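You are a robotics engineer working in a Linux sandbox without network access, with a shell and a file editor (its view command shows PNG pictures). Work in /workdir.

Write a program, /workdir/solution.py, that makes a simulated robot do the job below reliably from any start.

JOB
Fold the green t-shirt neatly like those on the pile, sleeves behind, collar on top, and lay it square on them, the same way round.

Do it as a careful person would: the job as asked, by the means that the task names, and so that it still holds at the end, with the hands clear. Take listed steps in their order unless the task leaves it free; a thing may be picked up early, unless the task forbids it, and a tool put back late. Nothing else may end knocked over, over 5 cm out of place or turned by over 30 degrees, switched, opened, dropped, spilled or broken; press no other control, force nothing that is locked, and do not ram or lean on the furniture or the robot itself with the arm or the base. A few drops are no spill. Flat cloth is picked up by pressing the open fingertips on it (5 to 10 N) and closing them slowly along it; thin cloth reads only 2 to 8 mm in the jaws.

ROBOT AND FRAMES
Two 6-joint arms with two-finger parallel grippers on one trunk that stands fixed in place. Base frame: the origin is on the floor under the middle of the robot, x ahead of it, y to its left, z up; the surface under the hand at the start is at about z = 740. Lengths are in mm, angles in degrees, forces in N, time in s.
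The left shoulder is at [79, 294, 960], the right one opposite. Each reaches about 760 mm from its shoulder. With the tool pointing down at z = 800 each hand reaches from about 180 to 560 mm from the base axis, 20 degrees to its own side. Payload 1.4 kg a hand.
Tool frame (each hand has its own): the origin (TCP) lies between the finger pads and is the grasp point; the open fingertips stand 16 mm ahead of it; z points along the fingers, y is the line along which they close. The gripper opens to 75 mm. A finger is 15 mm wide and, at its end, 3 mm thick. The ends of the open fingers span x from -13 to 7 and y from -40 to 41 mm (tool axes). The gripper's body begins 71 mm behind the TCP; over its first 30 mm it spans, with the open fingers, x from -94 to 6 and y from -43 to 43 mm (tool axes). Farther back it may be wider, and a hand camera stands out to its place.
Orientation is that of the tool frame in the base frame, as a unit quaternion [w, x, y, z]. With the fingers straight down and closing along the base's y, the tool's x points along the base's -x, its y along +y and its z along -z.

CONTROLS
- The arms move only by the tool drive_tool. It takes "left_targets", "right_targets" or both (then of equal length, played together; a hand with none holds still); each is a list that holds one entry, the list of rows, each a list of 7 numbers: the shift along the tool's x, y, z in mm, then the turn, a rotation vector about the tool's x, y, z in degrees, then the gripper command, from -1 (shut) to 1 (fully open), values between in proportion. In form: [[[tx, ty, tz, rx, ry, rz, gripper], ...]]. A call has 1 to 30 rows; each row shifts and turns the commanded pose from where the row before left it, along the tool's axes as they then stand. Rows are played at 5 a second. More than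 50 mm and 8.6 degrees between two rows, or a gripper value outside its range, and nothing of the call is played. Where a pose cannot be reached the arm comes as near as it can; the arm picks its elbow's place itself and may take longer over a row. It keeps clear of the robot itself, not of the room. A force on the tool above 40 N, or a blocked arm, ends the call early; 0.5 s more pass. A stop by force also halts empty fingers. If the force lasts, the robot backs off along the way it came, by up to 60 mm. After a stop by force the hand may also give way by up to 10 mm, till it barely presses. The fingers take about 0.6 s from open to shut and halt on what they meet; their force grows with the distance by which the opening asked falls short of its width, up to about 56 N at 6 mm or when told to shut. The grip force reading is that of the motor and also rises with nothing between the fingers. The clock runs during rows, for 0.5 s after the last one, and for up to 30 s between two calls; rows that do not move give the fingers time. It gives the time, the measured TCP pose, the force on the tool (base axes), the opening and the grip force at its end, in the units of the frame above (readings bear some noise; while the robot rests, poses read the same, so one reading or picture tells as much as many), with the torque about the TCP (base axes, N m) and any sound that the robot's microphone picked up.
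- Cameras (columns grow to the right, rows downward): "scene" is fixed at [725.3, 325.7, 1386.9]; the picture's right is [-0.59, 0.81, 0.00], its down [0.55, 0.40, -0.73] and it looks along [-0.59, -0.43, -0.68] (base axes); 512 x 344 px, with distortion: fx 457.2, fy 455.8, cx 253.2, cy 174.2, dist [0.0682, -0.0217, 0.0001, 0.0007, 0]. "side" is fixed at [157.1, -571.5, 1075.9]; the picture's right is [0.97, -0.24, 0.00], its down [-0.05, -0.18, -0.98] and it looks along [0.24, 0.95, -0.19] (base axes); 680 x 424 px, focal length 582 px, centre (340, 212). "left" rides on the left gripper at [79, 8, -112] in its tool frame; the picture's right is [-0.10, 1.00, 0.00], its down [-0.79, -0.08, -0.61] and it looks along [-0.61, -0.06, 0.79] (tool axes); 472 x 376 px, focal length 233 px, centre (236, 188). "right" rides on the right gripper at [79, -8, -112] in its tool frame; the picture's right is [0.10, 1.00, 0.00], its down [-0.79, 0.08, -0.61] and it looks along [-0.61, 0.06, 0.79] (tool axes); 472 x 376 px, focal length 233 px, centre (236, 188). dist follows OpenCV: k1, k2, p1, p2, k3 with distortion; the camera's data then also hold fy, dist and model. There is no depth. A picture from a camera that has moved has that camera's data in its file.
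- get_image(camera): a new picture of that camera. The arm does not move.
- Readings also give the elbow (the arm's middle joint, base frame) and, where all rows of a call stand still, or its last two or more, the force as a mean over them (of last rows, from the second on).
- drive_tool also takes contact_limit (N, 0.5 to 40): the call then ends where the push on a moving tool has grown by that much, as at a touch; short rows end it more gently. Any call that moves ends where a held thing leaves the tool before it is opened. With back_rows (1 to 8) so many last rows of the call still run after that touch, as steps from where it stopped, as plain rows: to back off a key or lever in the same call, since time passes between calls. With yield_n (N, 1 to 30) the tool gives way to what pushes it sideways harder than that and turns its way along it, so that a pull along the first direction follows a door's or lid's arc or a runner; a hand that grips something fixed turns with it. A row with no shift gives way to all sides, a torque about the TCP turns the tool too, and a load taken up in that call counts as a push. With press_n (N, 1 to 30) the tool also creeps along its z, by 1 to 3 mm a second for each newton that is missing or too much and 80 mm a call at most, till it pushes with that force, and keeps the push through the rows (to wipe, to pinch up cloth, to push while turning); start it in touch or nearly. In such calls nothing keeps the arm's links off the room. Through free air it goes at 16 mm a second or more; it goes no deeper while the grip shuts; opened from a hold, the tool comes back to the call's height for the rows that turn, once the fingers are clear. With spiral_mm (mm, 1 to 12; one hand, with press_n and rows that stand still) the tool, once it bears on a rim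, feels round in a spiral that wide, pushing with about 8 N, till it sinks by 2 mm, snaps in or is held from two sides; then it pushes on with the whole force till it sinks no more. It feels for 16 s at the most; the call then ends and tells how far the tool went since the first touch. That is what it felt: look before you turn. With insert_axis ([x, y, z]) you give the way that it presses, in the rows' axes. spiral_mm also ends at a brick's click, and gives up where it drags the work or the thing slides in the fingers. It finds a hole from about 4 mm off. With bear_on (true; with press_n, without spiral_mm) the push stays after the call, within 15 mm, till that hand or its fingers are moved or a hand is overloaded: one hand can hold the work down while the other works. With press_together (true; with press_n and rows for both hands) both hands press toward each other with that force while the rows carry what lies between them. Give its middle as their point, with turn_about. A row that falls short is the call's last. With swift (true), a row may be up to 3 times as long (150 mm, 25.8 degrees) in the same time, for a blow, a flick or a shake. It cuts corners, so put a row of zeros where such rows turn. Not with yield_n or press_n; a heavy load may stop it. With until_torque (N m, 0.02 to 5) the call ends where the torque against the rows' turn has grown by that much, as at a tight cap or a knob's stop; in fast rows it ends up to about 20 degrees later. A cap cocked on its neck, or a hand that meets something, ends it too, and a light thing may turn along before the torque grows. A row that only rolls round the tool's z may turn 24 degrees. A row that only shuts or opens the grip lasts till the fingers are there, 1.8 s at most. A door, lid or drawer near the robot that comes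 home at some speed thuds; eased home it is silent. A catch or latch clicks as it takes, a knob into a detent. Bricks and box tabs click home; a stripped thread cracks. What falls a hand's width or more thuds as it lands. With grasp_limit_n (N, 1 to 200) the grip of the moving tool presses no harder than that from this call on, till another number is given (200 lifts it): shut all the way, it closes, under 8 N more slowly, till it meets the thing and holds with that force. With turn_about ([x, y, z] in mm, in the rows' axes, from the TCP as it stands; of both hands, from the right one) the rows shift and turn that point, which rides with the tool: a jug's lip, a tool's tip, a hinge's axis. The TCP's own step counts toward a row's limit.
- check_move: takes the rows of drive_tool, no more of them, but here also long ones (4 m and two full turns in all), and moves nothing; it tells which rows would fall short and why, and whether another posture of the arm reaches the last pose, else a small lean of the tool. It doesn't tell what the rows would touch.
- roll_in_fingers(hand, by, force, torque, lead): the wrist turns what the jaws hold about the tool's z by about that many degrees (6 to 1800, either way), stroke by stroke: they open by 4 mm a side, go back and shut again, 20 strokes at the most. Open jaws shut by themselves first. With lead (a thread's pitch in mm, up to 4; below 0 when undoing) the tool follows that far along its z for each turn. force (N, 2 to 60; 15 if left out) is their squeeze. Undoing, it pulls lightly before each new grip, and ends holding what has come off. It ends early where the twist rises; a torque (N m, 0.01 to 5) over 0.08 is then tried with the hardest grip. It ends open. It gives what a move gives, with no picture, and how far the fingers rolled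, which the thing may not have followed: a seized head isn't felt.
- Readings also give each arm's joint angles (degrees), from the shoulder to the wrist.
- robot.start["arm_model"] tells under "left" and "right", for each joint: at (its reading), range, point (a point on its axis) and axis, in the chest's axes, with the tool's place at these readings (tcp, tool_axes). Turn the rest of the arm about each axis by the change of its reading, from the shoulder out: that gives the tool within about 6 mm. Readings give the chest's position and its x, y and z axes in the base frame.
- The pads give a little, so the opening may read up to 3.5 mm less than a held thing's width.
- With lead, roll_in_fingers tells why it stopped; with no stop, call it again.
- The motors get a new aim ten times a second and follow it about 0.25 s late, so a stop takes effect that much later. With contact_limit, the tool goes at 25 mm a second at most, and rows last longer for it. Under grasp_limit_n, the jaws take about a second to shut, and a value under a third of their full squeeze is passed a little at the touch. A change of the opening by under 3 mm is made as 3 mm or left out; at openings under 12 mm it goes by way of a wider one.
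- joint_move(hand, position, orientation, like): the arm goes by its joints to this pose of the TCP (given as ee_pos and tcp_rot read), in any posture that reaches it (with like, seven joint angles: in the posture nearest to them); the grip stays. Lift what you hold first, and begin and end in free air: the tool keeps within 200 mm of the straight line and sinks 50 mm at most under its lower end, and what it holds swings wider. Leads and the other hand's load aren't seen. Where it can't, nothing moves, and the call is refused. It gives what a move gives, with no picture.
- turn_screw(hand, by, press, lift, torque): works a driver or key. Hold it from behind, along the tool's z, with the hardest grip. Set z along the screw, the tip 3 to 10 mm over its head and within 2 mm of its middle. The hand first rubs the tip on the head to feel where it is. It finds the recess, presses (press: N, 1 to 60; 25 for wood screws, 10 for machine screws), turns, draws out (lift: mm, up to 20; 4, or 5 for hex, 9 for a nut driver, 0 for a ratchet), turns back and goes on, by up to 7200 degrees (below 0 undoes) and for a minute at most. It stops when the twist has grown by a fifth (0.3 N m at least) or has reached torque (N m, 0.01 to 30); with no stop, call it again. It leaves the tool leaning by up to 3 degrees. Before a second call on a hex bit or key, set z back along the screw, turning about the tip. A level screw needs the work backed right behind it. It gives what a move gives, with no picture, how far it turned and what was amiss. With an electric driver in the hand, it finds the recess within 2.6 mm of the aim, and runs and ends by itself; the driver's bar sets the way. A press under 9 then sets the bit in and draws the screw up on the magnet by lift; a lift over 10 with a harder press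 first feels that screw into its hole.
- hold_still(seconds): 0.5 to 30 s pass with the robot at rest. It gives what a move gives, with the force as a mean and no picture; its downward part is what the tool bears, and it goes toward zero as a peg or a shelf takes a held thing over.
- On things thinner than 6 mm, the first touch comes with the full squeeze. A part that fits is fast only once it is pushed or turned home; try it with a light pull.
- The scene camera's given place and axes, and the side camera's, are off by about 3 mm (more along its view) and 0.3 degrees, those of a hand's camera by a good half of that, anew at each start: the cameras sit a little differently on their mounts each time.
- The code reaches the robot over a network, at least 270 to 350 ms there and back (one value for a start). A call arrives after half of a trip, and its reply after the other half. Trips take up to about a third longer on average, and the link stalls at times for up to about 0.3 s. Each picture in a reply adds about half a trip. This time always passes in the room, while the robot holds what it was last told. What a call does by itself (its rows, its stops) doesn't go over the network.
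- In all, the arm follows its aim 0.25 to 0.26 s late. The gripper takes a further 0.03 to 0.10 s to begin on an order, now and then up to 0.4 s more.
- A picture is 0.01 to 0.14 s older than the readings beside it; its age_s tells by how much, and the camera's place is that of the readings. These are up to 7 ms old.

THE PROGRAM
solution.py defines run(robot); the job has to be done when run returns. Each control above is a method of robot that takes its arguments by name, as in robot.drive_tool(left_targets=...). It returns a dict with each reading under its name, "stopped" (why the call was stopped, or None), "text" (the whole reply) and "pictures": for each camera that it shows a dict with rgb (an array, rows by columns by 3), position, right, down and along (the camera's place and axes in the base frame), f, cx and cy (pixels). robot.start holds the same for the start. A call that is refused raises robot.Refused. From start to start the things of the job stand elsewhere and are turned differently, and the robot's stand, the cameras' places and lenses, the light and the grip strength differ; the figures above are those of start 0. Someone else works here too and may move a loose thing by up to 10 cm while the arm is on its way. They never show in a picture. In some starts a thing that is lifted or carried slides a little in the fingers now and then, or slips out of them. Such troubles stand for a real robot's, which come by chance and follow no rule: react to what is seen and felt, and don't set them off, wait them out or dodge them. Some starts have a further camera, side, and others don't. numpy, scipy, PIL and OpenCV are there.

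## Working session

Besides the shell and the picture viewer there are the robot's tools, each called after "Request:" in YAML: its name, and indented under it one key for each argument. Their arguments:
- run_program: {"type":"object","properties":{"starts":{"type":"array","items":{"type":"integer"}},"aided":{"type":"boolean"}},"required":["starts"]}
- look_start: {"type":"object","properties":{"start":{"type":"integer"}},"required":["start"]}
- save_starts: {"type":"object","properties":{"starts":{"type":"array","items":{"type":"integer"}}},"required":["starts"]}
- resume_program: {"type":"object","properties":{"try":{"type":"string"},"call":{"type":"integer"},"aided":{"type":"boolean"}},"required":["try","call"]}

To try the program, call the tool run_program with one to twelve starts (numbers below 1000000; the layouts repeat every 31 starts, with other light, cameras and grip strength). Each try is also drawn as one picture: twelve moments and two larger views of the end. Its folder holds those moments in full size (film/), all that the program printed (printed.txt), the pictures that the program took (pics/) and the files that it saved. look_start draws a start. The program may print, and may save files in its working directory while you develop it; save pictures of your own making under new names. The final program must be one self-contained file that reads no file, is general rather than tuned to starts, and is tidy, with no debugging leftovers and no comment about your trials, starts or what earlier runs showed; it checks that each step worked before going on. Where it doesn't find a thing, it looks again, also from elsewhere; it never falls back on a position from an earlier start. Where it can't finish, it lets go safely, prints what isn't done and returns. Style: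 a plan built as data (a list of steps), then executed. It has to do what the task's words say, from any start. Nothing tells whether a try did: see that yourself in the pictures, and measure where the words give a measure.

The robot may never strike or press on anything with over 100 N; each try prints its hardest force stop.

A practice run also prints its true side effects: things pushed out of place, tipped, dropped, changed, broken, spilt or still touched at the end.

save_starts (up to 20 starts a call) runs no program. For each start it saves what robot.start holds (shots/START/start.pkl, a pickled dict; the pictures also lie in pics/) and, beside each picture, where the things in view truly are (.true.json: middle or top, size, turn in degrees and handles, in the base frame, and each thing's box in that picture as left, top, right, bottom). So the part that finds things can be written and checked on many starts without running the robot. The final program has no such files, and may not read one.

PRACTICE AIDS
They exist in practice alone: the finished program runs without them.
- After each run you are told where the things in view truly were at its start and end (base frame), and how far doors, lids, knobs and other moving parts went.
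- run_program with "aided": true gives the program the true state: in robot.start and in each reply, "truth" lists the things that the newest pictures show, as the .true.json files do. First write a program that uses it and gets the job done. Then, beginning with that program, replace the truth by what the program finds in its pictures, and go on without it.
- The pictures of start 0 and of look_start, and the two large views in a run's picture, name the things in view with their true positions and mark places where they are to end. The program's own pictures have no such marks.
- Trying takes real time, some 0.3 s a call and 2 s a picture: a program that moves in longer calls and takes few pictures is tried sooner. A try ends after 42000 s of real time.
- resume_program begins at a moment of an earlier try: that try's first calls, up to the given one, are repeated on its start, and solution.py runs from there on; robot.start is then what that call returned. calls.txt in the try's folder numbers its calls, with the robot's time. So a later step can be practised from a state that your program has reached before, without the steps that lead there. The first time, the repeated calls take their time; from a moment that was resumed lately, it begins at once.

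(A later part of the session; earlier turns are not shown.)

```bash
cd /workdir && cat src/c_eyes.py src/dev.py; cat tools/dry.py
```

```text
# ---------------------------------------------------------------- pictures

# Outline of the open left gripper in its own camera, as slopes of the rays; the right one is its mirror image.
OWN_FINGERS = (np.array([(172, 160), (178, 178), (177, 300), (238, 298), (240, 270), (308, 265), (297, 150),
                         (322, 175), (395, 225), (432, 275), (385, 340), (385, 400), (115, 400), (115, 335),
                         (66, 275), (110, 230), (152, 192)]) - [236., 188.]) / 233.4


class View:
    """One picture, with its camera's data and its colours measured against the table's wood."""

    def __init__(self, name, pic, wood):
        self.name, self.rgb = name, np.asarray(pic["rgb"])[..., :3]
        self.f = np.array([pic["f"], pic.get("fy", pic["f"])], float)
        self.centre = np.array([pic["cx"], pic["cy"]], float) - .5
        self.dist = np.asarray(pic.get("dist", np.zeros(5)), float)
        u, _, vt = np.linalg.svd(np.array([pic["right"], pic["down"], pic["along"]], float).T)
        self.told = self.pose = (np.array(pic["position"], float), u @ vt)
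        a, b, light = self.chroma()
        woody = (a > .1) & (b < -.2) & (light > 50)
        if name not in wood and woody.sum() > 3000:
            wood[name] = (float(np.median(a[woody])), float(np.median(b[woody])))
        self.wood = wood.get(name, (.25, -.35))

    def chroma(self):
        im = cv2.GaussianBlur(self.rgb.astype(np.float32), (0, 0), .7) + 4
        return np.log(im[..., 0] / im[..., 1]), np.log(im[..., 2] / im[..., 1]), im[..., 1]

    def unblocked(self):
        m = np.zeros(self.rgb.shape[:2], np.uint8)
        if self.name in HANDS:
            cv2.fillPoly(m, [np.int32(OWN_FINGERS * [SIGN[self.name], 1] * self.f + self.centre)], 1)
            m = cv2.dilate(m, np.ones((15, 15), np.uint8))
        return m == 0

    def classes(self):
        """Masks of wood, green cloth and yellow print."""
        a, b, light = self.chroma()
        a, b, free = a - self.wood[0], b - self.wood[1], self.unblocked()
        yellow = (b < -.22) & (a > -.22) & (light > 40) & free
        wood = (a > -.17) & (b - .7 * a < .2) & (light > 20) & ~yellow & free
        green = (a <= -.17) & (b + 1.1 * a < -.1) & (b < .24) & (light > 14) & ~yellow & free
        return wood, green, yellow

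    def rays(self, uv):
        """Unit rays in the camera's frame."""
        if len(uv) == 0:
            return np.zeros((0, 3))
        K = np.array([[self.f[0], 0, self.centre[0]], [0, self.f[1], self.centre[1]], [0, 0, 1]])
        xy = cv2.undistortPoints(np.asarray(uv, float).reshape(-1, 1, 2), K, self.dist)[:, 0]
        d = np.c_[xy, np.ones(len(xy))]
        return d / np.linalg.norm(d, axis=1, keepdims=True)

    def project(self, points):
        d = (points - self.pose[0].astype(points.dtype)) @ self.pose[1].astype(points.dtype)
        z = np.maximum(d[..., 2], 1)
        x, y = d[..., 0] / z, d[..., 1] / z
        r = np.minimum(x * x + y * y, 1.5)
        k1, k2, p1, p2, k3 = map(float, self.dist)
        x, y = x * k + 2 * p1 * x * y + p2 * (r + 2 * x * x), y * k + p1 * (r + 2 * y * y) + 2 * p2 * x * y
        uv = np.stack([x * float(self.f[0]) + float(self.centre[0]), y * float(self.f[1]) + float(self.centre[1])], -1)
        uv[(d[..., 2] < 20) | (r >= 1.5) & bool(self.dist.any())] = -99
        return uv

    def table_edges(self):
        """Rays to points on the rim of the wood, and to points one pixel outside them."""
        wood, green, yellow = self.classes()
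        wood = cv2.morphologyEx(np.uint8(wood), cv2.MORPH_OPEN, np.ones((5, 5), np.uint8))
        n, label, stats, _ = cv2.connectedComponentsWithStats(wood)
        wood = np.isin(label, [i for i in range(1, n) if stats[i, 4] > 1500])
        green = cv2.morphologyEx(np.uint8(green), cv2.MORPH_OPEN, np.ones((4, 4), np.uint8))
        bad = cv2.dilate(green | np.uint8(~self.unblocked()), np.ones((9, 9), np.uint8)) > 0
        bad[:5] = bad[-5:] = bad[:, :5] = bad[:, -5:] = True
        P, N = [np.zeros((0, 2))], [np.zeros((0, 2))]
        for c in cv2.findContours(np.uint8(wood), cv2.RETR_EXTERNAL, cv2.CHAIN_APPROX_NONE)[0]:
            c = c[:, 0]
            ahead, behind = np.roll(c, -6, 0), np.roll(c, 6, 0)
            span = np.linalg.norm(ahead - behind, axis=1)
            k = (np.linalg.norm(ahead + behind - 2 * c, axis=1) < 2.5) & (span > 8) & ~bad[c[:, 1], c[:, 0]]
            k &= np.arange(len(c)) % 6 == 0
            P.append(c[k])
            N.append((ahead - behind)[k][:, ::-1] * [-1, 1] / span[k, None])
        P, N, steps = np.vstack(P), np.vstack(N), np.arange(-4, 4.01, .25)
        im = cv2.GaussianBlur(self.rgb.astype(np.float32), (0, 0), .7)
        warm = im[..., 0] - im[..., 2] * np.exp(self.wood[0] - self.wood[1] - .46)
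        across = P[:, None] + N[:, None] * steps[:, None]
        profile = sum(ndi.map_coordinates(warm, (across + N[:, None, ::-1] * [j, -j]).T[::-1], order=1).T
                      for j in (-2, 0, 2))
        fall = np.clip(-np.gradient(profile, axis=1), 0, None)
        fall = np.clip(fall - .5 * fall.max(1, keepdims=True, initial=0), 0, None) + 1e-9
        P = P + N * ((fall * steps).sum(1) / fall.sum(1))[:, None]
        return self.rays(P), self.rays(P + N)


class Rig:
    """The hidden errors of arms and cameras, found by fitting the table's four edges in many pictures."""

    # near, far, right and left edge and turn of the table; per arm six joints and the camera's mount; scene camera
    PRIOR = np.r_[np.zeros(5), np.tile([0, -.1, 0, 0, 0, 0, 0, 0, 0, 0, 0, 0], 2), np.zeros(6)]
    SPREAD = np.r_[99, 99, 99, 99, .3, np.tile([.25, .5, .6, 2, 2, 4, 1, 1, 1, .12, .12, .12], 2), 2, 2, 2, .2, .2, .2]

    def __init__(self, start):
        self.x, self.wood, self.mount = self.PRIOR.copy(), {}, {}
        for h in HANDS:
            c, A = View(h, start["pictures"][h], self.wood).told
            R = quat(start[h + "_tcp_rot"])
            self.mount[h] = (R.T @ (c - start[h + "_ee_pos"]), R.T @ A)

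    @property
    def table(self):
        return self.x[:4]

    def offsets(self, hand):
        return self.x[5:11] if hand == "left" else self.x[17:23]

    def true_joints(self, hand, q):
        return q + self.offsets(hand) + sag(hand, q)

    def read_joints(self, hand, q):
        q = q - self.offsets(hand)
        return q - sag(hand, q)

    def view(self, name, pic):
        v = View(name, pic, self.wood)
        if name in HANDS:
            R = v.told[1] @ self.mount[name][1].T
            q = ik(name, v.told[0] - R @ self.mount[name][0], R)[0]
            v.joints = q + sag(name, q)
        v.own = {"left": np.r_[5:17], "right": np.r_[17:29]}.get(name, np.r_[29:35])
        v.pose = self.camera(v, self.x[v.own])
        return v

    def camera(self, v, z):
        if v.name not in HANDS:
            return v.told[0] + z[:3], turn(z[3:], np.linalg.norm(z[3:])) @ v.told[1]
        p, R = fk(v.name, v.joints + z[:6])
        place, axes = self.mount[v.name]
        return p + R @ (place + z[6:9]), R @ turn(z[9:], np.linalg.norm(z[9:])) @ axes

    @staticmethod
    def outside(pose, rays, table):
        """By what angle each ray passes outside each of the table's four edges."""
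        Z = turn(UP, table[4])
        at = np.array([[table[0] - 500, 0, 0], [table[1] - 500, 0, 0], [0, table[2], 0], [0, table[3], 0]]) @ Z.T
        along = np.array([Z[:, 1], -Z[:, 1], -Z[:, 0], Z[:, 0]])
        n = np.cross(along, at + [500, 0, TABLE_Z] - pose[0])
        return rays @ pose[1].T @ (n / np.linalg.norm(n, axis=1, keepdims=True)).T

    @staticmethod
    def on_table(pose, rays):
        d = rays @ pose[1].T
        return pose[0][:2] + d[:, :2] * ((TABLE_Z - pose[0][2]) / np.minimum(d[:, 2], -1e-3))[:, None]

    def fit(self, views):
        """Returns the share of rim points that the fit explains."""
        seen = [(v, *v.table_edges()) for v in views]
        seen = [s for s in seen if len(s[1]) > 5]
        if len(seen) < 6:
            return 0.
        at = np.vstack([self.on_table(v.told, d) for v, d, _ in seen])
        out = np.vstack([self.on_table(v.told, e) for v, _, e in seen]) - at
        out /= np.linalg.norm(out, axis=1, keepdims=True) + 1e-9
        x = self.PRIOR.copy()
        for k, (axis, sign) in enumerate(((0, -1), (0, 1), (1, -1), (1, 1))):
            beyond = ((at - [500, 0])[:, axis] * sign > 200) & (np.abs(at).max(1) < 1200)
            side = at[(out[:, axis] * sign > .8) & beyond, axis]
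            if len(side) < 10:
                return 0.
            x[k] = side[np.argmax((np.abs(side[:, None] - side) < 30).sum(1))]
        prior = x.copy()
        for scale in (30, 20, 15, 10, 7, 5, 3, 2, 1.5, 1, 1, .7, .7, .7):
            H, g, misses = np.diag(self.SPREAD ** -2.), (x - prior) / self.SPREAD ** 2, []
            for v, d, e in seen:
                used = np.r_[0:5, v.own]
                z = x[used]
                pose = self.camera(v, z[5:])
                r = v.f[0] * self.outside(pose, d, z)
                facing = v.f[0] * self.outside(pose, e, z) - r
                miss = np.abs(r) + 1e3 * (facing < .5 * np.abs(facing).max())
                spot = self.on_table(pose, d)
                passing = spot + (pose[0][:2] - spot) * (STAND[1] - TABLE_Z) / (pose[0][2] - TABLE_Z)
                hidden = (passing[:, 0] < STAND[0] + 8) & (np.abs(passing[:, 1]) < STAND[2] + 20)
                rows, edge = np.arange(len(d)), miss.argmin(1)
                miss, r = miss[rows, edge], r[rows, edge]
                w = (1 + (miss / scale) ** 2) ** -2 / max(scale, 1) ** 2 * np.where(hidden, .01, 1)
                J = np.array([v.f[0] * self.outside(self.camera(v, z[5:] + dz[5:]), d, z + dz)[rows, edge] - r
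                              for dz in np.eye(len(z)) * 1e-3]).T * 1e3
                H[np.ix_(used, used)] += J.T @ (J * w[:, None])
                g[used] += J.T @ (w * r)
                misses.append(miss[~hidden])
            x -= np.linalg.solve(H, g)
        self.x = x
        for v in views:
            v.pose = self.camera(v, x[v.own])
        return float(np.mean(np.concatenate(misses) < 1.))


class TopView:
    """Several pictures laid together on a level plane; rows run toward the robot, columns to its right."""

    CELL, X0, Y0, SHAPE = 2., 960., 760., (430, 830)

    def __init__(self, views, table, z=TABLE_Z + 3):
        rows, cols = np.indices(self.SHAPE, dtype=np.float32)
        grid = np.stack([self.X0 - self.CELL * rows, self.Y0 - self.CELL * cols, np.full_like(rows, z)], -1)
        X, Y = grid[..., 0], grid[..., 1]
        self.table = (X > table[0] - 10) & (X < table[1]) & (Y > table[2] - 30) & (Y < table[3] + 10)
        votes = np.zeros(self.SHAPE + (3,), np.float32)
        for v in views:
            inner = cv2.distanceTransform(np.pad(np.uint8(v.unblocked()), 1), cv2.DIST_L2, 3)[1:-1, 1:-1]
            layers = np.dstack([*v.classes(), np.minimum(inner / 10, 1)]).astype(np.float32)
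            layers = cv2.remap(layers, v.project(grid), None, cv2.INTER_LINEAR)
            ray = grid - np.float32(v.pose[0])
            far = np.linalg.norm(ray, axis=-1)
            weight = layers[..., 3] * (np.abs(ray[..., 2]) / far) ** 6 * (2.2 * v.f[0] / far) ** 2
            votes += np.float32(weight[..., None] * layers[..., :3])
        wood, cloth = votes[..., 0], votes[..., 1] + votes[..., 2]
        self.seen = wood + cloth > .02
        mask = np.uint8((cloth > 1.3 * wood) & (cloth > .01) & self.table)
        mask = cv2.morphologyEx(mask, cv2.MORPH_CLOSE, disc(3))
        self.cloth = cv2.morphologyEx(np.uint8(ndi.binary_fill_holes(mask)), cv2.MORPH_OPEN, disc(2)) > 0
        self.print = (votes[..., 2] > .4 * (wood + cloth)) & ndi.binary_erosion(self.cloth, iterations=3)

    def covers(self, eye, height):
        """What the cloth may hide if it stands this high, seen by an eye at a place and a height over the plane."""
        maps = [cv2.getRotationMatrix2D(tuple(self.cell(eye[:2])), 0, eye[2] / max(eye[2] - dz, 30))
                for dz in np.linspace(0, height, 5)]
        return np.any([cv2.warpAffine(np.uint8(self.cloth), M, self.SHAPE[::-1]) for M in maps], axis=0)

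    @classmethod
    def cell(cls, xy):
        """Column and row of points."""
        xy = np.asarray(xy, float)
        return np.stack([cls.Y0 - xy[..., 1], cls.X0 - xy[..., 0]], -1) / cls.CELL

    @classmethod
    def place(cls, cells):
        cells = np.asarray(cells, float)
        return np.stack([cls.X0 - cls.CELL * cells[..., 1], cls.Y0 - cls.CELL * cells[..., 0]], -1)


def disc(radius):
    return cv2.getStructuringElement(cv2.MORPH_ELLIPSE, (2 * radius + 1, 2 * radius + 1))


# ---- development tracer
import os, re, time, glob, pickle, signal, traceback
class Watchdog(BaseException): pass
def _bark(*a): raise Watchdog()
DRY = os.getcwd().startswith('/tmp/dry'); _T0 = time.time(); WALL = 14000; LAST = 99; FIRST = None; SNAP = True; BEFORE = True
START = int((re.findall(r'start(\d+)', os.getcwd()) or [-1])[-1])
np.set_printoptions(precision=1, suppress=True, linewidth=200)
_log = open('log.txt', 'a'); _calls = [0]; _n = [0]; STEP = ['']; NOTE = []; TRUTH = {}
def log(*a): print(*a, file=_log, flush=True)
def note(*a): log('#', *a); NOTE.append(' '.join(map(str, a)))
def rnd(x): return np.round(np.asarray(x, float)).astype(int).tolist()
class Counting:
    def __init__(s, r): s._r = r; s.start = r.start; s.Refused = r.Refused
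    def __getattr__(s, k):
        f = getattr(s._r, k)
        def g(**kw):
            if time.time() - _T0 > WALL: raise Watchdog()
            _calls[0] += 1; r = f(**kw); s.clock = r.get('clock', getattr(s, 'clock', 0))
            if k == 'get_image':
                for t in r.get('truth') or []:
                    key = t['name'] + ('' if 'own_corners' in t else str(round(t['centre'][2] / 20)))
                    if TRUTH.get(key) != {a: b for a, b in t.items() if a != 'box'}: TRUTH[key] = {a: b for a, b in t.items() if a != 'box'}; open('truth.txt', 'a').write(repr((_calls[0], STEP[0], key, TRUTH[key])) + '\n')
            return r
        return g
_play = Arms.play
def _traced(self, paths, **kw):
    n = max(map(len, paths.values())); g = lambda h, i: (paths[h][min(i, len(paths[h]) - 1)] if h in paths else self.sent[h])[:2]
    c = min(float(clearance('left', *g('left', i), skeleton('right', *g('right', i)))) for i in range(n)); sl = min(float(slack(h, *w[:2])) for h in paths for w in paths[h])
    low = min(w[0][2] for p in paths.values() for w in p); x = min(w[0][0] for p in paths.values() for w in p)
    self0 = {h: self.sent[h][0][2] for h in paths}
    t = time.time(); want = {h: p[-1] for h, p in paths.items()}; ok = _play(self, paths, **kw)
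    odd = [l for l in self.reply['text'].split('\n') if l and not l.startswith(('left_', 'right_', 'chest', 'clock')) and 'joints allow' not in l and not l.startswith('stops so far')]
    log('c%d %.0fs r%.0f n%d' % (_calls[0], self.reply['clock'], time.time() - t, n), [o[:130] for o in odd] or '', 'NEAR %d' % c if c < 152 else '', 'SLACK %.0f' % sl if sl < -.5 else '', 'LOWX %d' % x if x < 228 and low < 900 else '', 'DIP %d' % low if kw.get('swift') and low < min(min(self0[h], want[h][0][2]) for h in paths) - 5 and low < 900 else '',
< truncated 24 characters >%s F%s g%.1f' % (h[0], rnd(self.at(h)[0]), np.degrees(np.arccos(-self.at(h)[1][2, 2])), rnd(self.read(h)[0] - want[h][0]), rnd(self.force(h)), self.gap(h)) for h in paths] if low < 1000 or not kw.get('swift') else [])
    if odd and not DRY: NOTE.append('c%d %s' % (_calls[0], odd[0][:70]))
    return ok
Arms.play = _traced
_haul = Hands.haul
def _snapped(self, tracks, *a, **k):
    try: _haul(self, tracks, *a, **k)
    finally:
        if SNAP and not DRY and len(tracks) == 2 and (self.at('left')[0][2] > 1060 or STEP[0] == 'fold_sides' and (self.at('left')[0][1] < -150 or self.at('left')[0][2] > 1000)):
            for cam in ('scene', 'side')[:1 + (STEP[0] == 'fold_sides')]:
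                try: cv2.imwrite('snap%03d_%s_%s.png' % (_calls[0], STEP[0], cam), np.asarray(self.robot.get_image(camera=cam)['pictures'][cam]['rgb'])[..., 2::-1])
                except self.robot.Refused: pass
Hands.haul = _snapped
def paint(views, z=TABLE_Z + 3):
    T = TopView; rows, cols = np.indices(T.SHAPE, dtype=np.float32); grid = np.stack([T.X0 - T.CELL * rows, T.Y0 - T.CELL * cols, np.full_like(rows, z)], -1)
    colour = np.zeros(T.SHAPE + (3,), np.float32); total = np.zeros(T.SHAPE, np.float32)
    for v in views:
        uv = v.project(grid); w, g, y = v.classes(); inner = cv2.distanceTransform(np.pad(np.uint8(v.unblocked()), 1), cv2.DIST_L2, 3)[1:-1, 1:-1]
        L = cv2.remap(np.dstack([w | g | y, np.minimum(inner / 10, 1)]).astype(np.float32), uv, None, cv2.INTER_LINEAR)
        ray = grid - np.float32(v.pose[0]); far = np.linalg.norm(ray, axis=-1); weight = L[..., 1] * (np.abs(ray[..., 2]) / far) ** 6 * (2.2 * v.f[0] / far) ** 2
        level = np.median(v.rgb[w], axis=0) if w.sum() > 500 else np.median(v.rgb, axis=(0, 1))
        rgb = cv2.remap(v.rgb, uv, None, cv2.INTER_CUBIC) * np.float32([190, 150, 105] / (level + 1))
        sharp = np.float32(weight ** 6 * (.02 + ndi.maximum_filter(L[..., 0], 9)) ** 3); colour += rgb * sharp[..., None]; total += sharp
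    return np.ascontiguousarray(np.uint8(np.clip(colour / (total[..., None] + 1e-30), 0, 255))[..., ::-1])
_pictures = Job.pictures; _pending = []
def flush(job):
    for name, V in _pending:
        z = job.pile_z if name.endswith(('fold_sides', 'smooth', 'return_pile')) else TABLE_Z + 3
        cv2.imwrite(name + '.png', paint(V, z)); top = TopView(V, job.rig.table, z)
        np.savez_compressed(name, cloth=top.cloth, print=top.print, seen=top.seen, calls=[v.call for v in V])
    _pending.clear()
def _kept(self, postures, hands=HANDS):
    V = _pictures(self, postures, hands)
    if len(V) < 18 and not DRY:
        _pending.append(('top%02d_%s' % (_n[0], STEP[0]), V)); _n[0] += 1
    return V
Job.pictures = _kept
_look = Arms.look
def _numbered(self, cam): v = _look(self, cam); v.call = _calls[0]; return v
Arms.look = _numbered
def inspect(job, tag):
    h, p = job.hands, job.pile
    for name, hand, azs in (('L', 'left', (-75, -60, -45)), ('R', 'right', (75, 60, 45, 30))):
        C = [(p.origin - d * compass(az), z, tool(az + flip, lean, az)) for az in azs for d, z in ((300, 880), (260, 900)) for flip, lean in ((180, 75), (0, 48))]
        c = next((c for c in C if c[0][0] > 245 and min(slack(hand, *tips_at(c[0], c[1] + dz, c[2])[:2]) for dz in (0, 70)) > 3), None)
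        if c is None: continue
        h.park(*HANDS); h.hover({hand: (c[0], c[2])}, 1., c[1] + 70); h.move({hand: [tips_at(*c)]}); v = h.look(hand); h.move({hand: [tips_at(c[0], c[1] + 70, c[2])]})
        if not DRY: cv2.imwrite('insp_%s_%s.png' % (tag, name), v.rgb[..., ::-1])
    h.park(*HANDS)
def packet():
    if DRY or 'green t-shirt' not in TRUTH: return ''
    hi, sh = TRUTH['folded green t-shirt38'], TRUTH['green t-shirt']; F = Frame(hi['centre'][:2], hi['yaw'] + 90)
    c = F.local(np.array(sh['corners'])[:, :2]); c = c[np.argsort(np.arctan2(c[:, 1], c[:, 0]))]
    return ('top%.0f %s n%s' % (sh['top_z'], rnd(c), rnd(F.local(np.array(sh['neck'][:2]))))).replace(', ', ',')
def brief(o): return '%s %.0f L%.0f W%.0f neck%.0f fill%.2f' % (rnd(o.origin), o.heading, o.length, o.width, o.neck, o.fill)
def watch(cls, name, tell):
    f = getattr(cls, name)
    def g(self, *a, **k):
        r = f(self, *a, **k); tell(self, r, *a); return r
    g.__name__ = name; setattr(cls, name, g)
    for steps in (PLAN, CLOSING): steps[:] = [tuple(g if x is f else x for x in s) for s in steps]
watch(Job, 'see_pile', lambda j, r: log('pile', brief(r)))
watch(Shirt, '__init__', lambda b, r, blob, lines: log('shirt', rnd(b.origin), '%.1f' % b.heading, 'n%d' % len(lines), 'sides', [b.room(CREASE + 20, 0, d) for d in (-90, 90)], 'back', [b.room(0, l, 180) for l in (-SIDE, 0, SIDE)], 'front', [b.room(0, l, 0) for l in (-SIDE, -76, 0, 76, SIDE)]))
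watch(Heap, '__init__', lambda h, r, blob: log('heap', rnd([h.tip, h.shoulder, h.hem]), round(h.axis), 'reach', round(reach('right', h.shoulder)), 'area', round(blob.area)))
watch(Hands, 'stretch', lambda h, r, *a: note('span', round(r)))
watch(Hands, 'pinch', lambda h, r, g, *a: log('pinched', [(k, rnd(v[0]), round(yaw_of(v[1])), rnd(h.tips(k)[:2] - v[0]), h.gap(k)) for k, v in g.items()]))
watch(Rig, 'fit', lambda g, r, *a: log('fit %.2f' % r, g.x))
_plan_push = plan_push
def plan_push(pile, home):
    r = _plan_push(pile, home)
    if r: log('push', r[0], r[1], 'e', round(r[2][0][0].local(r[2][0][1][:2])[0]), 'to', rnd(r[2][-1][0].origin), round(r[2][-1][0].heading), 'home', rnd(home.origin), round(home.heading))
    return r
_attempt = attempt
def attempt(job, action):
    def traced(j):
        try: return action(j)
        except Trouble as e: note(action.__name__, type(e).__name__, e); raise
    if not action.__name__.startswith('see_'): STEP[0] = action.__name__; log('==', STEP[0])
    try: return _attempt(job, traced)
    finally: flush(job)
def pack(o): return (type(o).__name__, {k: pack(v) for k, v in o.__dict__.items()}) if isinstance(o, (Frame, Blob)) else o
def unpack(o):
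    if isinstance(o, tuple) and o[0] in ('Frame', 'Oblong', 'Shirt', 'Blob'):
        r = object.__new__(globals()[o[0]]); r.__dict__.update({k: unpack(v) for k, v in o[1].items()}); return r
    return o
def save(job, k):
    h = job.hands
    pickle.dump(dict(k=k, call=_calls[0], clock=h.robot.clock, n=_n[0], rig=job.rig.__dict__, sent=h.sent, grip=h.grip, reply={k: v for k, v in h.reply.items() if k != 'pictures'},
                     job={k: pack(v) for k, v in job.__dict__.items() if k not in ('rig', 'hands', 'views')}), open('step%d.pkl' % k, 'wb'))
    pickle.dump(job.rig.__dict__, open('rig.pkl', 'wb')); log('CHECKPOINT', k, 'call', _calls[0], 'wall', int(time.time() - _T0))
def restore(robot):
    for f in sorted(glob.glob('/workdir/runs/*_start%d/step*.pkl' % START))[::-1]:
        s = pickle.load(open(f, 'rb'))
        if -.25 < robot.start['clock'] - s['clock'] < 2.5: break
    else: raise SystemExit('no checkpoint')
    job = Job.__new__(Job); job.rig = Rig.__new__(Rig); job.rig.__dict__.update(s['rig']); robot.start = s['reply']; job.hands = Hands(robot, job.rig)
    job.hands.sent, job.hands.grip, job.views = s['sent'], s['grip'], None; job.__dict__.update({k: unpack(v) for k, v in s['job'].items()})
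    _calls[0], _n[0] = s['call'], s['n']; robot.clock = s['clock']; log('resumed', f); return job, s['k']
def run(robot):
    try: signal.signal(signal.SIGPROF, _bark); signal.setitimer(signal.ITIMER_PROF, 500, 5)
    except Exception as e: log('no watchdog', e)
    try:
        robot = Counting(robot); job, first = restore(robot) if robot.start['clock'] > 1 else (Job(robot), 0)
        for k, step in list(enumerate(PLAN))[first:LAST]:
            ok = execute(job, [step])
            if step[1].__name__ == 'fold_sides' and job.half is None and BEFORE: job.see_pile(); flush(job); note(packet()); job.hands.park(*HANDS)
            if step[1].__name__ == 'smooth': inspect(job, 'a'); note(packet())
            if not ok: break
            save(job, k + 1)
            if step[1].__name__ == 'smooth': note('stack', brief(job.pile))
            if step[1].__name__ == 'fold_across': note('staging', rnd(job.staging.origin), job.staging.heading)
        if LAST > len(PLAN):
            execute(job, CLOSING)
        if job.home: note('home', rnd(job.pile.origin - job.home.origin), round(job.pile.heading - job.home.heading))
    except BaseException:
        log(traceback.format_exc()); print(traceback.format_exc()[-400:])
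    finally:
        try: signal.setitimer(signal.ITIMER_PROF, 0)
        except Exception: pass
    log('wall', int(time.time() - _T0)); print('; '.join(NOTE)[-420:])
"""dry.py layout... : runs the dev build of solution.py against a fake robot and a fake world"""
import sys,os,pickle,time,numpy as np,cv2,io,contextlib
from scipy.spatial.transform import Rotation as Rot
src=open('/workdir/solution.py').read();LAY=pickle.load(open('/workdir/layouts.pkl','rb'));S=pickle.load(open('/workdir/shapes.pkl','rb'))
HALF=np.array([(0,0),(130,0),(200,-50),(300,-40),(300,0),(350,150),(368,166),(338,200),(338,280),(368,314),(350,330),(300,460),(0,470)],float)
BODY=lambda w:np.array([(-410,-232),(20,-235),(10,-290),(110,-320),(220,-240),(262,-74),(235,0),(200,w),(-400,w)],float)
LAY[19]['pile'][:]=[373,-344,1]
for n in map(int,sys.argv[1:]) if sys.argv[1:] else sorted(LAY):
    d=f'/tmp/dry/x_start{n}';os.makedirs(d,exist_ok=True);os.chdir(d);open('log.txt','w')
    G={'__name__':'sol'};exec(compile(src,'solution.py','exec'),G);L=LAY[n%31];spin=G['spin'];step=G['STEP']
    st=pickle.load(open(f'/workdir/shots/{n%31}/start.pkl','rb'));W=dict(shirt=L['heap'].copy(),pile=L['pile'].copy(),awake=0)
    class Fake:
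        class Refused(Exception): pass
        start=dict(st);clock=0
        pose={h:(np.array(st[h+'_ee_pos'],float),G['quat'](st[h+'_tcp_rot'])) for h in G['HANDS']};gap={'left':75,'right':75}
        def reply(s,text=''):
            r=dict(s.start,clock=s.clock,stopped=None,text=text)
            for h,(p,R) in s.pose.items():
                q=Rot.from_matrix(R).as_quat();r[h+'_ee_pos']=list(p);r[h+'_tcp_rot']=[q[3],*q[:3]];r[h+'_finger_gap']=s.gap[h]
            return r
        def drive_tool(s,**k):
            m=3 if k.get('swift') else 1;was=dict(s.pose)
            for h in G['HANDS']:
                if h+'_targets' not in k: continue
                rows=k[h+'_targets'][0];assert 1<=len(rows)<=30
                for r in rows:
                    assert np.linalg.norm(r[:3])<=50*m and np.linalg.norm(r[3:6])<=8.6*m and -1<=r[6]<=1,r
                    p,R=s.pose[h];s.pose[h]=(p+R@r[:3],R@Rot.from_rotvec(r[3:6],degrees=True).as_matrix());s.gap[h]=max(6,37.5*(1+r[6]))
            s.clock+=.2*len(rows)+.8
            if min(s.gap.values())<10: W['awake']+=.2*len(rows)+.8
            (p0,R0),(p1,R1)=was['right'],s.pose['right'];t0,t1=p0+16*R0[:,2],p1+16*R1[:,2]
            if step[0] in('fetch_pile','make_room') and max(t0[2],t1[2])<765: W['pile']+=[*(t1-t0)[:2],(G['yaw_of'](R1)-G['yaw_of'](R0))*.72];W['pile'][:2]-=(22*G['unit']((t1-t0)[:2])-[14,0])*(np.linalg.norm((t1-t0)[:2])>30)
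            if step[0]=='return_pile' and max(t0[2],t1[2])<748: pass
            for h in [h for h in G['HANDS'] if step[0]=='return_pile' and h+'_targets' in k]:
                p,R=was[h]
                for r in k[h+'_targets'][0]:
                    p,R=p+R@r[:3],R@Rot.from_rotvec(r[3:6],degrees=True).as_matrix();t=p+16*R[:,2]
                    if t[2]>763: continue
                    for s_ in list((1,-1) if r[6]>0 else (0,0))*30:
                        P=G['Frame'](W['pile'][:2],W['pile'][2]);a,l=P.local(t[:2]+s_*37*R[:2,1]);pen=min(150-l,2)
                        if pen>0: d=pen/(1+a*a/16000);W['pile']=np.r_[P.at(0,-d),P.heading-np.degrees(d*a/16000)]
            return s.reply()
        def hold_still(s,seconds): s.clock+=seconds;return s.reply()
        def get_image(s,camera): return dict(stopped=None,text='',clock=s.clock,pictures={camera:st['pictures'][camera]})
    def top(self,views,table,z=743):
        c=W['pile'];self.cloth=G['footprint'](c[:2]+S['pile']@spin(c[2]).T)
        if W['shirt'] is not None: self.cloth|=G['footprint'](W['shirt'])
        self.seen=np.ones_like(self.cloth);self.print=G['footprint'](G['Frame'](c[:2] if 'text' not in W else W['text'].at(52),0).box(50,100))
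    G['TopView'].__init__=top
    G['Rig'].fit=lambda self,V:(self.x.__setitem__(slice(0,4),L['table']),.9)[1]
    G['read_lettering']=lambda v,sign,z:W['text'] if hasattr(v,'call') and W.get('hov')==v.call-1 or step[0] in('spread',) else None
    hov=G['Hands'].hover
    def hovered(s,*a,**k): hov(s,*a,**k);W['hov']=G['_calls'][0]
    G['Hands'].hover=hovered
    H=G['Hands'];span,tips,release,haul=H.span,H.tips,H.release,H.haul
    H.span=lambda s:min(span(s),{'spread':556,'fold_across':412}.get(step[0],285))
    H.tips=lambda s,h:np.maximum(tips(s,h),[-1e9,-1e9,779 if step[0] in('fetch_pile','make_room') else 0])
    def hauled(s,tracks,*aa,**kk):
        a={h:s.tips(h)[:2] for h in tracks};haul(s,tracks,*aa,**kk)
        if step[0]=='draw_heap_near':
            sh=s.tips('right')[:2]-a['right'];ax=ax0=G['heading'](W['shirt'].mean(0)-a['right'])
            for _ in range(8): ax-=np.degrees(G['compass'](ax+90)@sh/8/350)
            W['shirt']=a['right']+sh+(W['shirt']-a['right'])@spin(ax-ax0).T
    def released(s,*hands,**k):
        m=(s.at('left')[0]+s.at('right')[0])[:2]/2;r=s.at('right')[0][:2];hd=G['heading'](m-r)-90;release(s,*hands,**k);W['awake']+=5
        F=G['Frame']
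        if step[0]=='spread': W['text']=F(m+[-176,-93],-93.5);W['shirt']=W['text'].origin+BODY(200)@spin(-93.5).T
        if step[0]=='straighten': W['text']=F((r[0]+208,W['text'].origin[1]),-90);W['shirt']=W['text'].origin+BODY(238)@spin(-90).T
        if step[0]=='fold_across': W['shirt']=r+(HALF-[18,20])@spin(hd).T;W['text']=F(F(r,hd).at(77,220),hd)
        if step[0]=='fold_sides': W['shirt']=None;W['text']=F(F(W['pile'][:2],W['pile'][2]).at(-85),W['pile'][2])
    wipe=H.wipe
    def wiped(s,*a):
        wipe(s,*a);W['text']=G['Frame']((s.tips('right')[0]+228,W['text'].origin[1]),-86);W['shirt']=W['text'].origin+BODY(238)@spin(-86).T
    H.haul,H.release,H.wipe=hauled,released,wiped
    t=time.time();f=Fake();o=io.StringIO()
    with contextlib.redirect_stdout(o): G['run'](f)
    flags=[];cur=''
    import re
    for l in open('log.txt'):
        if l.startswith('=='): cur=l[3:-1]
        flags+=['%s:%s %s'%(cur,l.split()[0],m) for m in re.findall(r'(?:NEAR|SLACK|LOWX|DIP) -?\d+',l)]
    flags=[x for x in flags if 'DIP 877' not in x and 'SLACK -1' != x[-8:]]
    print(n,'sim',round(f.clock),'awake',round(W['awake']),'cpu',round(time.time()-t),flags,re.sub(r'(span|A|stack) [^;]*;','',o.getvalue()).strip()[-330:],flush=True)
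```

```bash
cd /workdir && cat tools/sub.py; cat tools/fin.py; cat tools/pushes.py; cat tools/tab.py; ls runs | tail -20; df -h /workdir | tail -1
```

```text
def sub(f,*pairs):
    s=open(f).read()
    for a,b in pairs:
        assert a in s,(f,a);s=s.replace(a,b)
    open(f,'w').write(s)
"""outline of the stack against the bare pile's pose: left/right extents at several places, rear, front, lettering"""
import sys,re,glob,numpy as np
from scipy import ndimage as ndi
def rot(a): c,s=np.cos(np.radians(a)),np.sin(np.radians(a)); return np.array([[c,-s],[s,c]])
A={}
for d in sys.argv[1:]:
    L=open(d+'/log.txt').read(); s=L[L.index('== fold_sides'):]; m=re.search(r'pile \[(\d+), (-?\d+)\] (\S+)',s); o=np.array([int(m[1]),int(m[2])]); h=float(m[3])
    for step in ('fetch_pile','fold_sides','smooth'):
        F=sorted(glob.glob(d+'/top*_%s.npz'%step))
        if not F: continue
        c=np.load(F[-1])['cloth']
        def ext(a,l,da,dl):
            t=np.arange(260.); P=o+np.c_[a+da*t,l+dl*t]@rot(h).T; v=ndi.map_coordinates(c*1.,[(960-P[:,0])/2,(760-P[:,1])/2],order=1); return int(np.argmax(v<.5))
        r=[[ext(a,0,0,s_) for a in(-150,-100,-30,40,110)] for s_ in(1,-1)]+[[ext(0,l,-1,0) for l in(110,0,-110)],[max(ext(0,l,1,0) for l in R) for R in (range(110,135,4),range(40,105,3),range(-105,-40,3),range(-135,-110,4))]]
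        t=''
        if step=='smooth':
            m=re.search(r'shirt \[(\d+), (-?\d+)\] (\S+)',s[s.index('== smooth'):])
            if m: t='text %s %+.0f'%(np.round((np.array([int(m[1]),int(m[2])])-o)@rot(h)).astype(int).tolist(),float(m[3])-h)
        if step!='fetch_pile': print(d[-3:],step[:4],'L',r[0],'R',r[1],'rear',r[2],'front',r[3],t); A.setdefault(step,[]).append(sum(r,[]))
for k,v in A.items(): print(k,np.round(np.mean(v,0)).astype(int).tolist())
import sys,re,numpy as np; sys.path.insert(0,'/workdir/tools'); from tr import load,rot
for d in sys.argv[1:]:
    T=load(d); L=open(d+'/log.txt').read(); print('==',d)
    def off(call):
        cur={t[2]:t[3] for t in T if t[0]<=call}; lo,hi=cur['folded green t-shirt37'],cur['folded green t-shirt38']
        return '%s%+.0f'%(np.round((np.array(lo['centre'][:2])-hi['centre'][:2])@rot(hi['yaw']+90)).astype(int).tolist(),lo['yaw']-hi['yaw'])
    for k,p in enumerate(L.split('\npush ')[1:]):
        rows=re.findall(r'c(\d+) .*n\d+ +\| [lr] \[\d+, -?\d+, (7\d\d)\] l(\d+) e\[.*?, (-?\d+)\] F\[(.*?)\]',p)
        calls=[int(c) for c in re.findall(r'^c(\d+) ',p.split('\npile')[0],flags=re.M)]
        z=[round(int(r[1])-16*np.cos(np.radians(int(r[2])))-7*np.sin(np.radians(int(r[2])))-740) for r in rows[:-1]]
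        print('  ',p.split(' to ')[0],'tips',z,'e',[int(r[3]) for r in rows[:-1]],off(calls[0]),'->',off(calls[-1]+3))
import sys,re
for d in sys.argv[1:]:
    L=open(d+'/log.txt').read(); parts=re.split(r'^== (\w+)\n',L,flags=re.M); S={}
    for k,v in zip(parts[1::2],parts[2::2]): S[k]=S.get(k,'')+v
    H=re.findall(r'heap (\[\[.*?\]\]) (-?\d+) reach (\d+) area (\d+)',S.get('draw_heap_near','')+S.get('spread',''))
    P=re.findall(r"pinched \[\('(\w+)', (\[.*?\]), (-?\d+), (\[.*?\]), ([\d.]+)",S.get('spread',''))
    sp=re.findall(r'span (\d+)',L); sd=re.findall(r'sides \[(\d+).0, (\d+).0\]',S.get('straighten',''))
    fr=re.findall(r'front \[(.*?)\]',S.get('straighten',''))
    tip0,tip1=eval(H[0][0])[0],eval(H[-1][0])[0]; sh=eval(H[-1][0])
    print(d[-7:],'drag%4d'%((tip0[0]-tip1[0])**2+(tip0[1]-tip1[1])**2)**.5,'axis',H[0][1],H[-1][1],'reach',H[-1][2],'len %d'%((sh[0][0]-sh[1][0])**2+(sh[0][1]-sh[1][1])**2)**.5,'yaw',[int(p[2])-int(H[-1][1]) for p in P[:2]],'err',[p[3] for p in P[:2]],[p[4] for p in P[:2]],'span',sp[:3],'sides',sd[-1:] ,'front',fr[-1].replace('.0','') if fr else '')
043_start570
043_start582
043_start585
043_start663
043_start694
043_start725
044_start570
044_start585
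044_start616
044_start632
045_start744
045_start745
045_start746
045_start748
045_start749
045_start750
045_start752
045_start756
046_start756
047_start756
/dev/vda        252G  2.7G   79G   4% /
```

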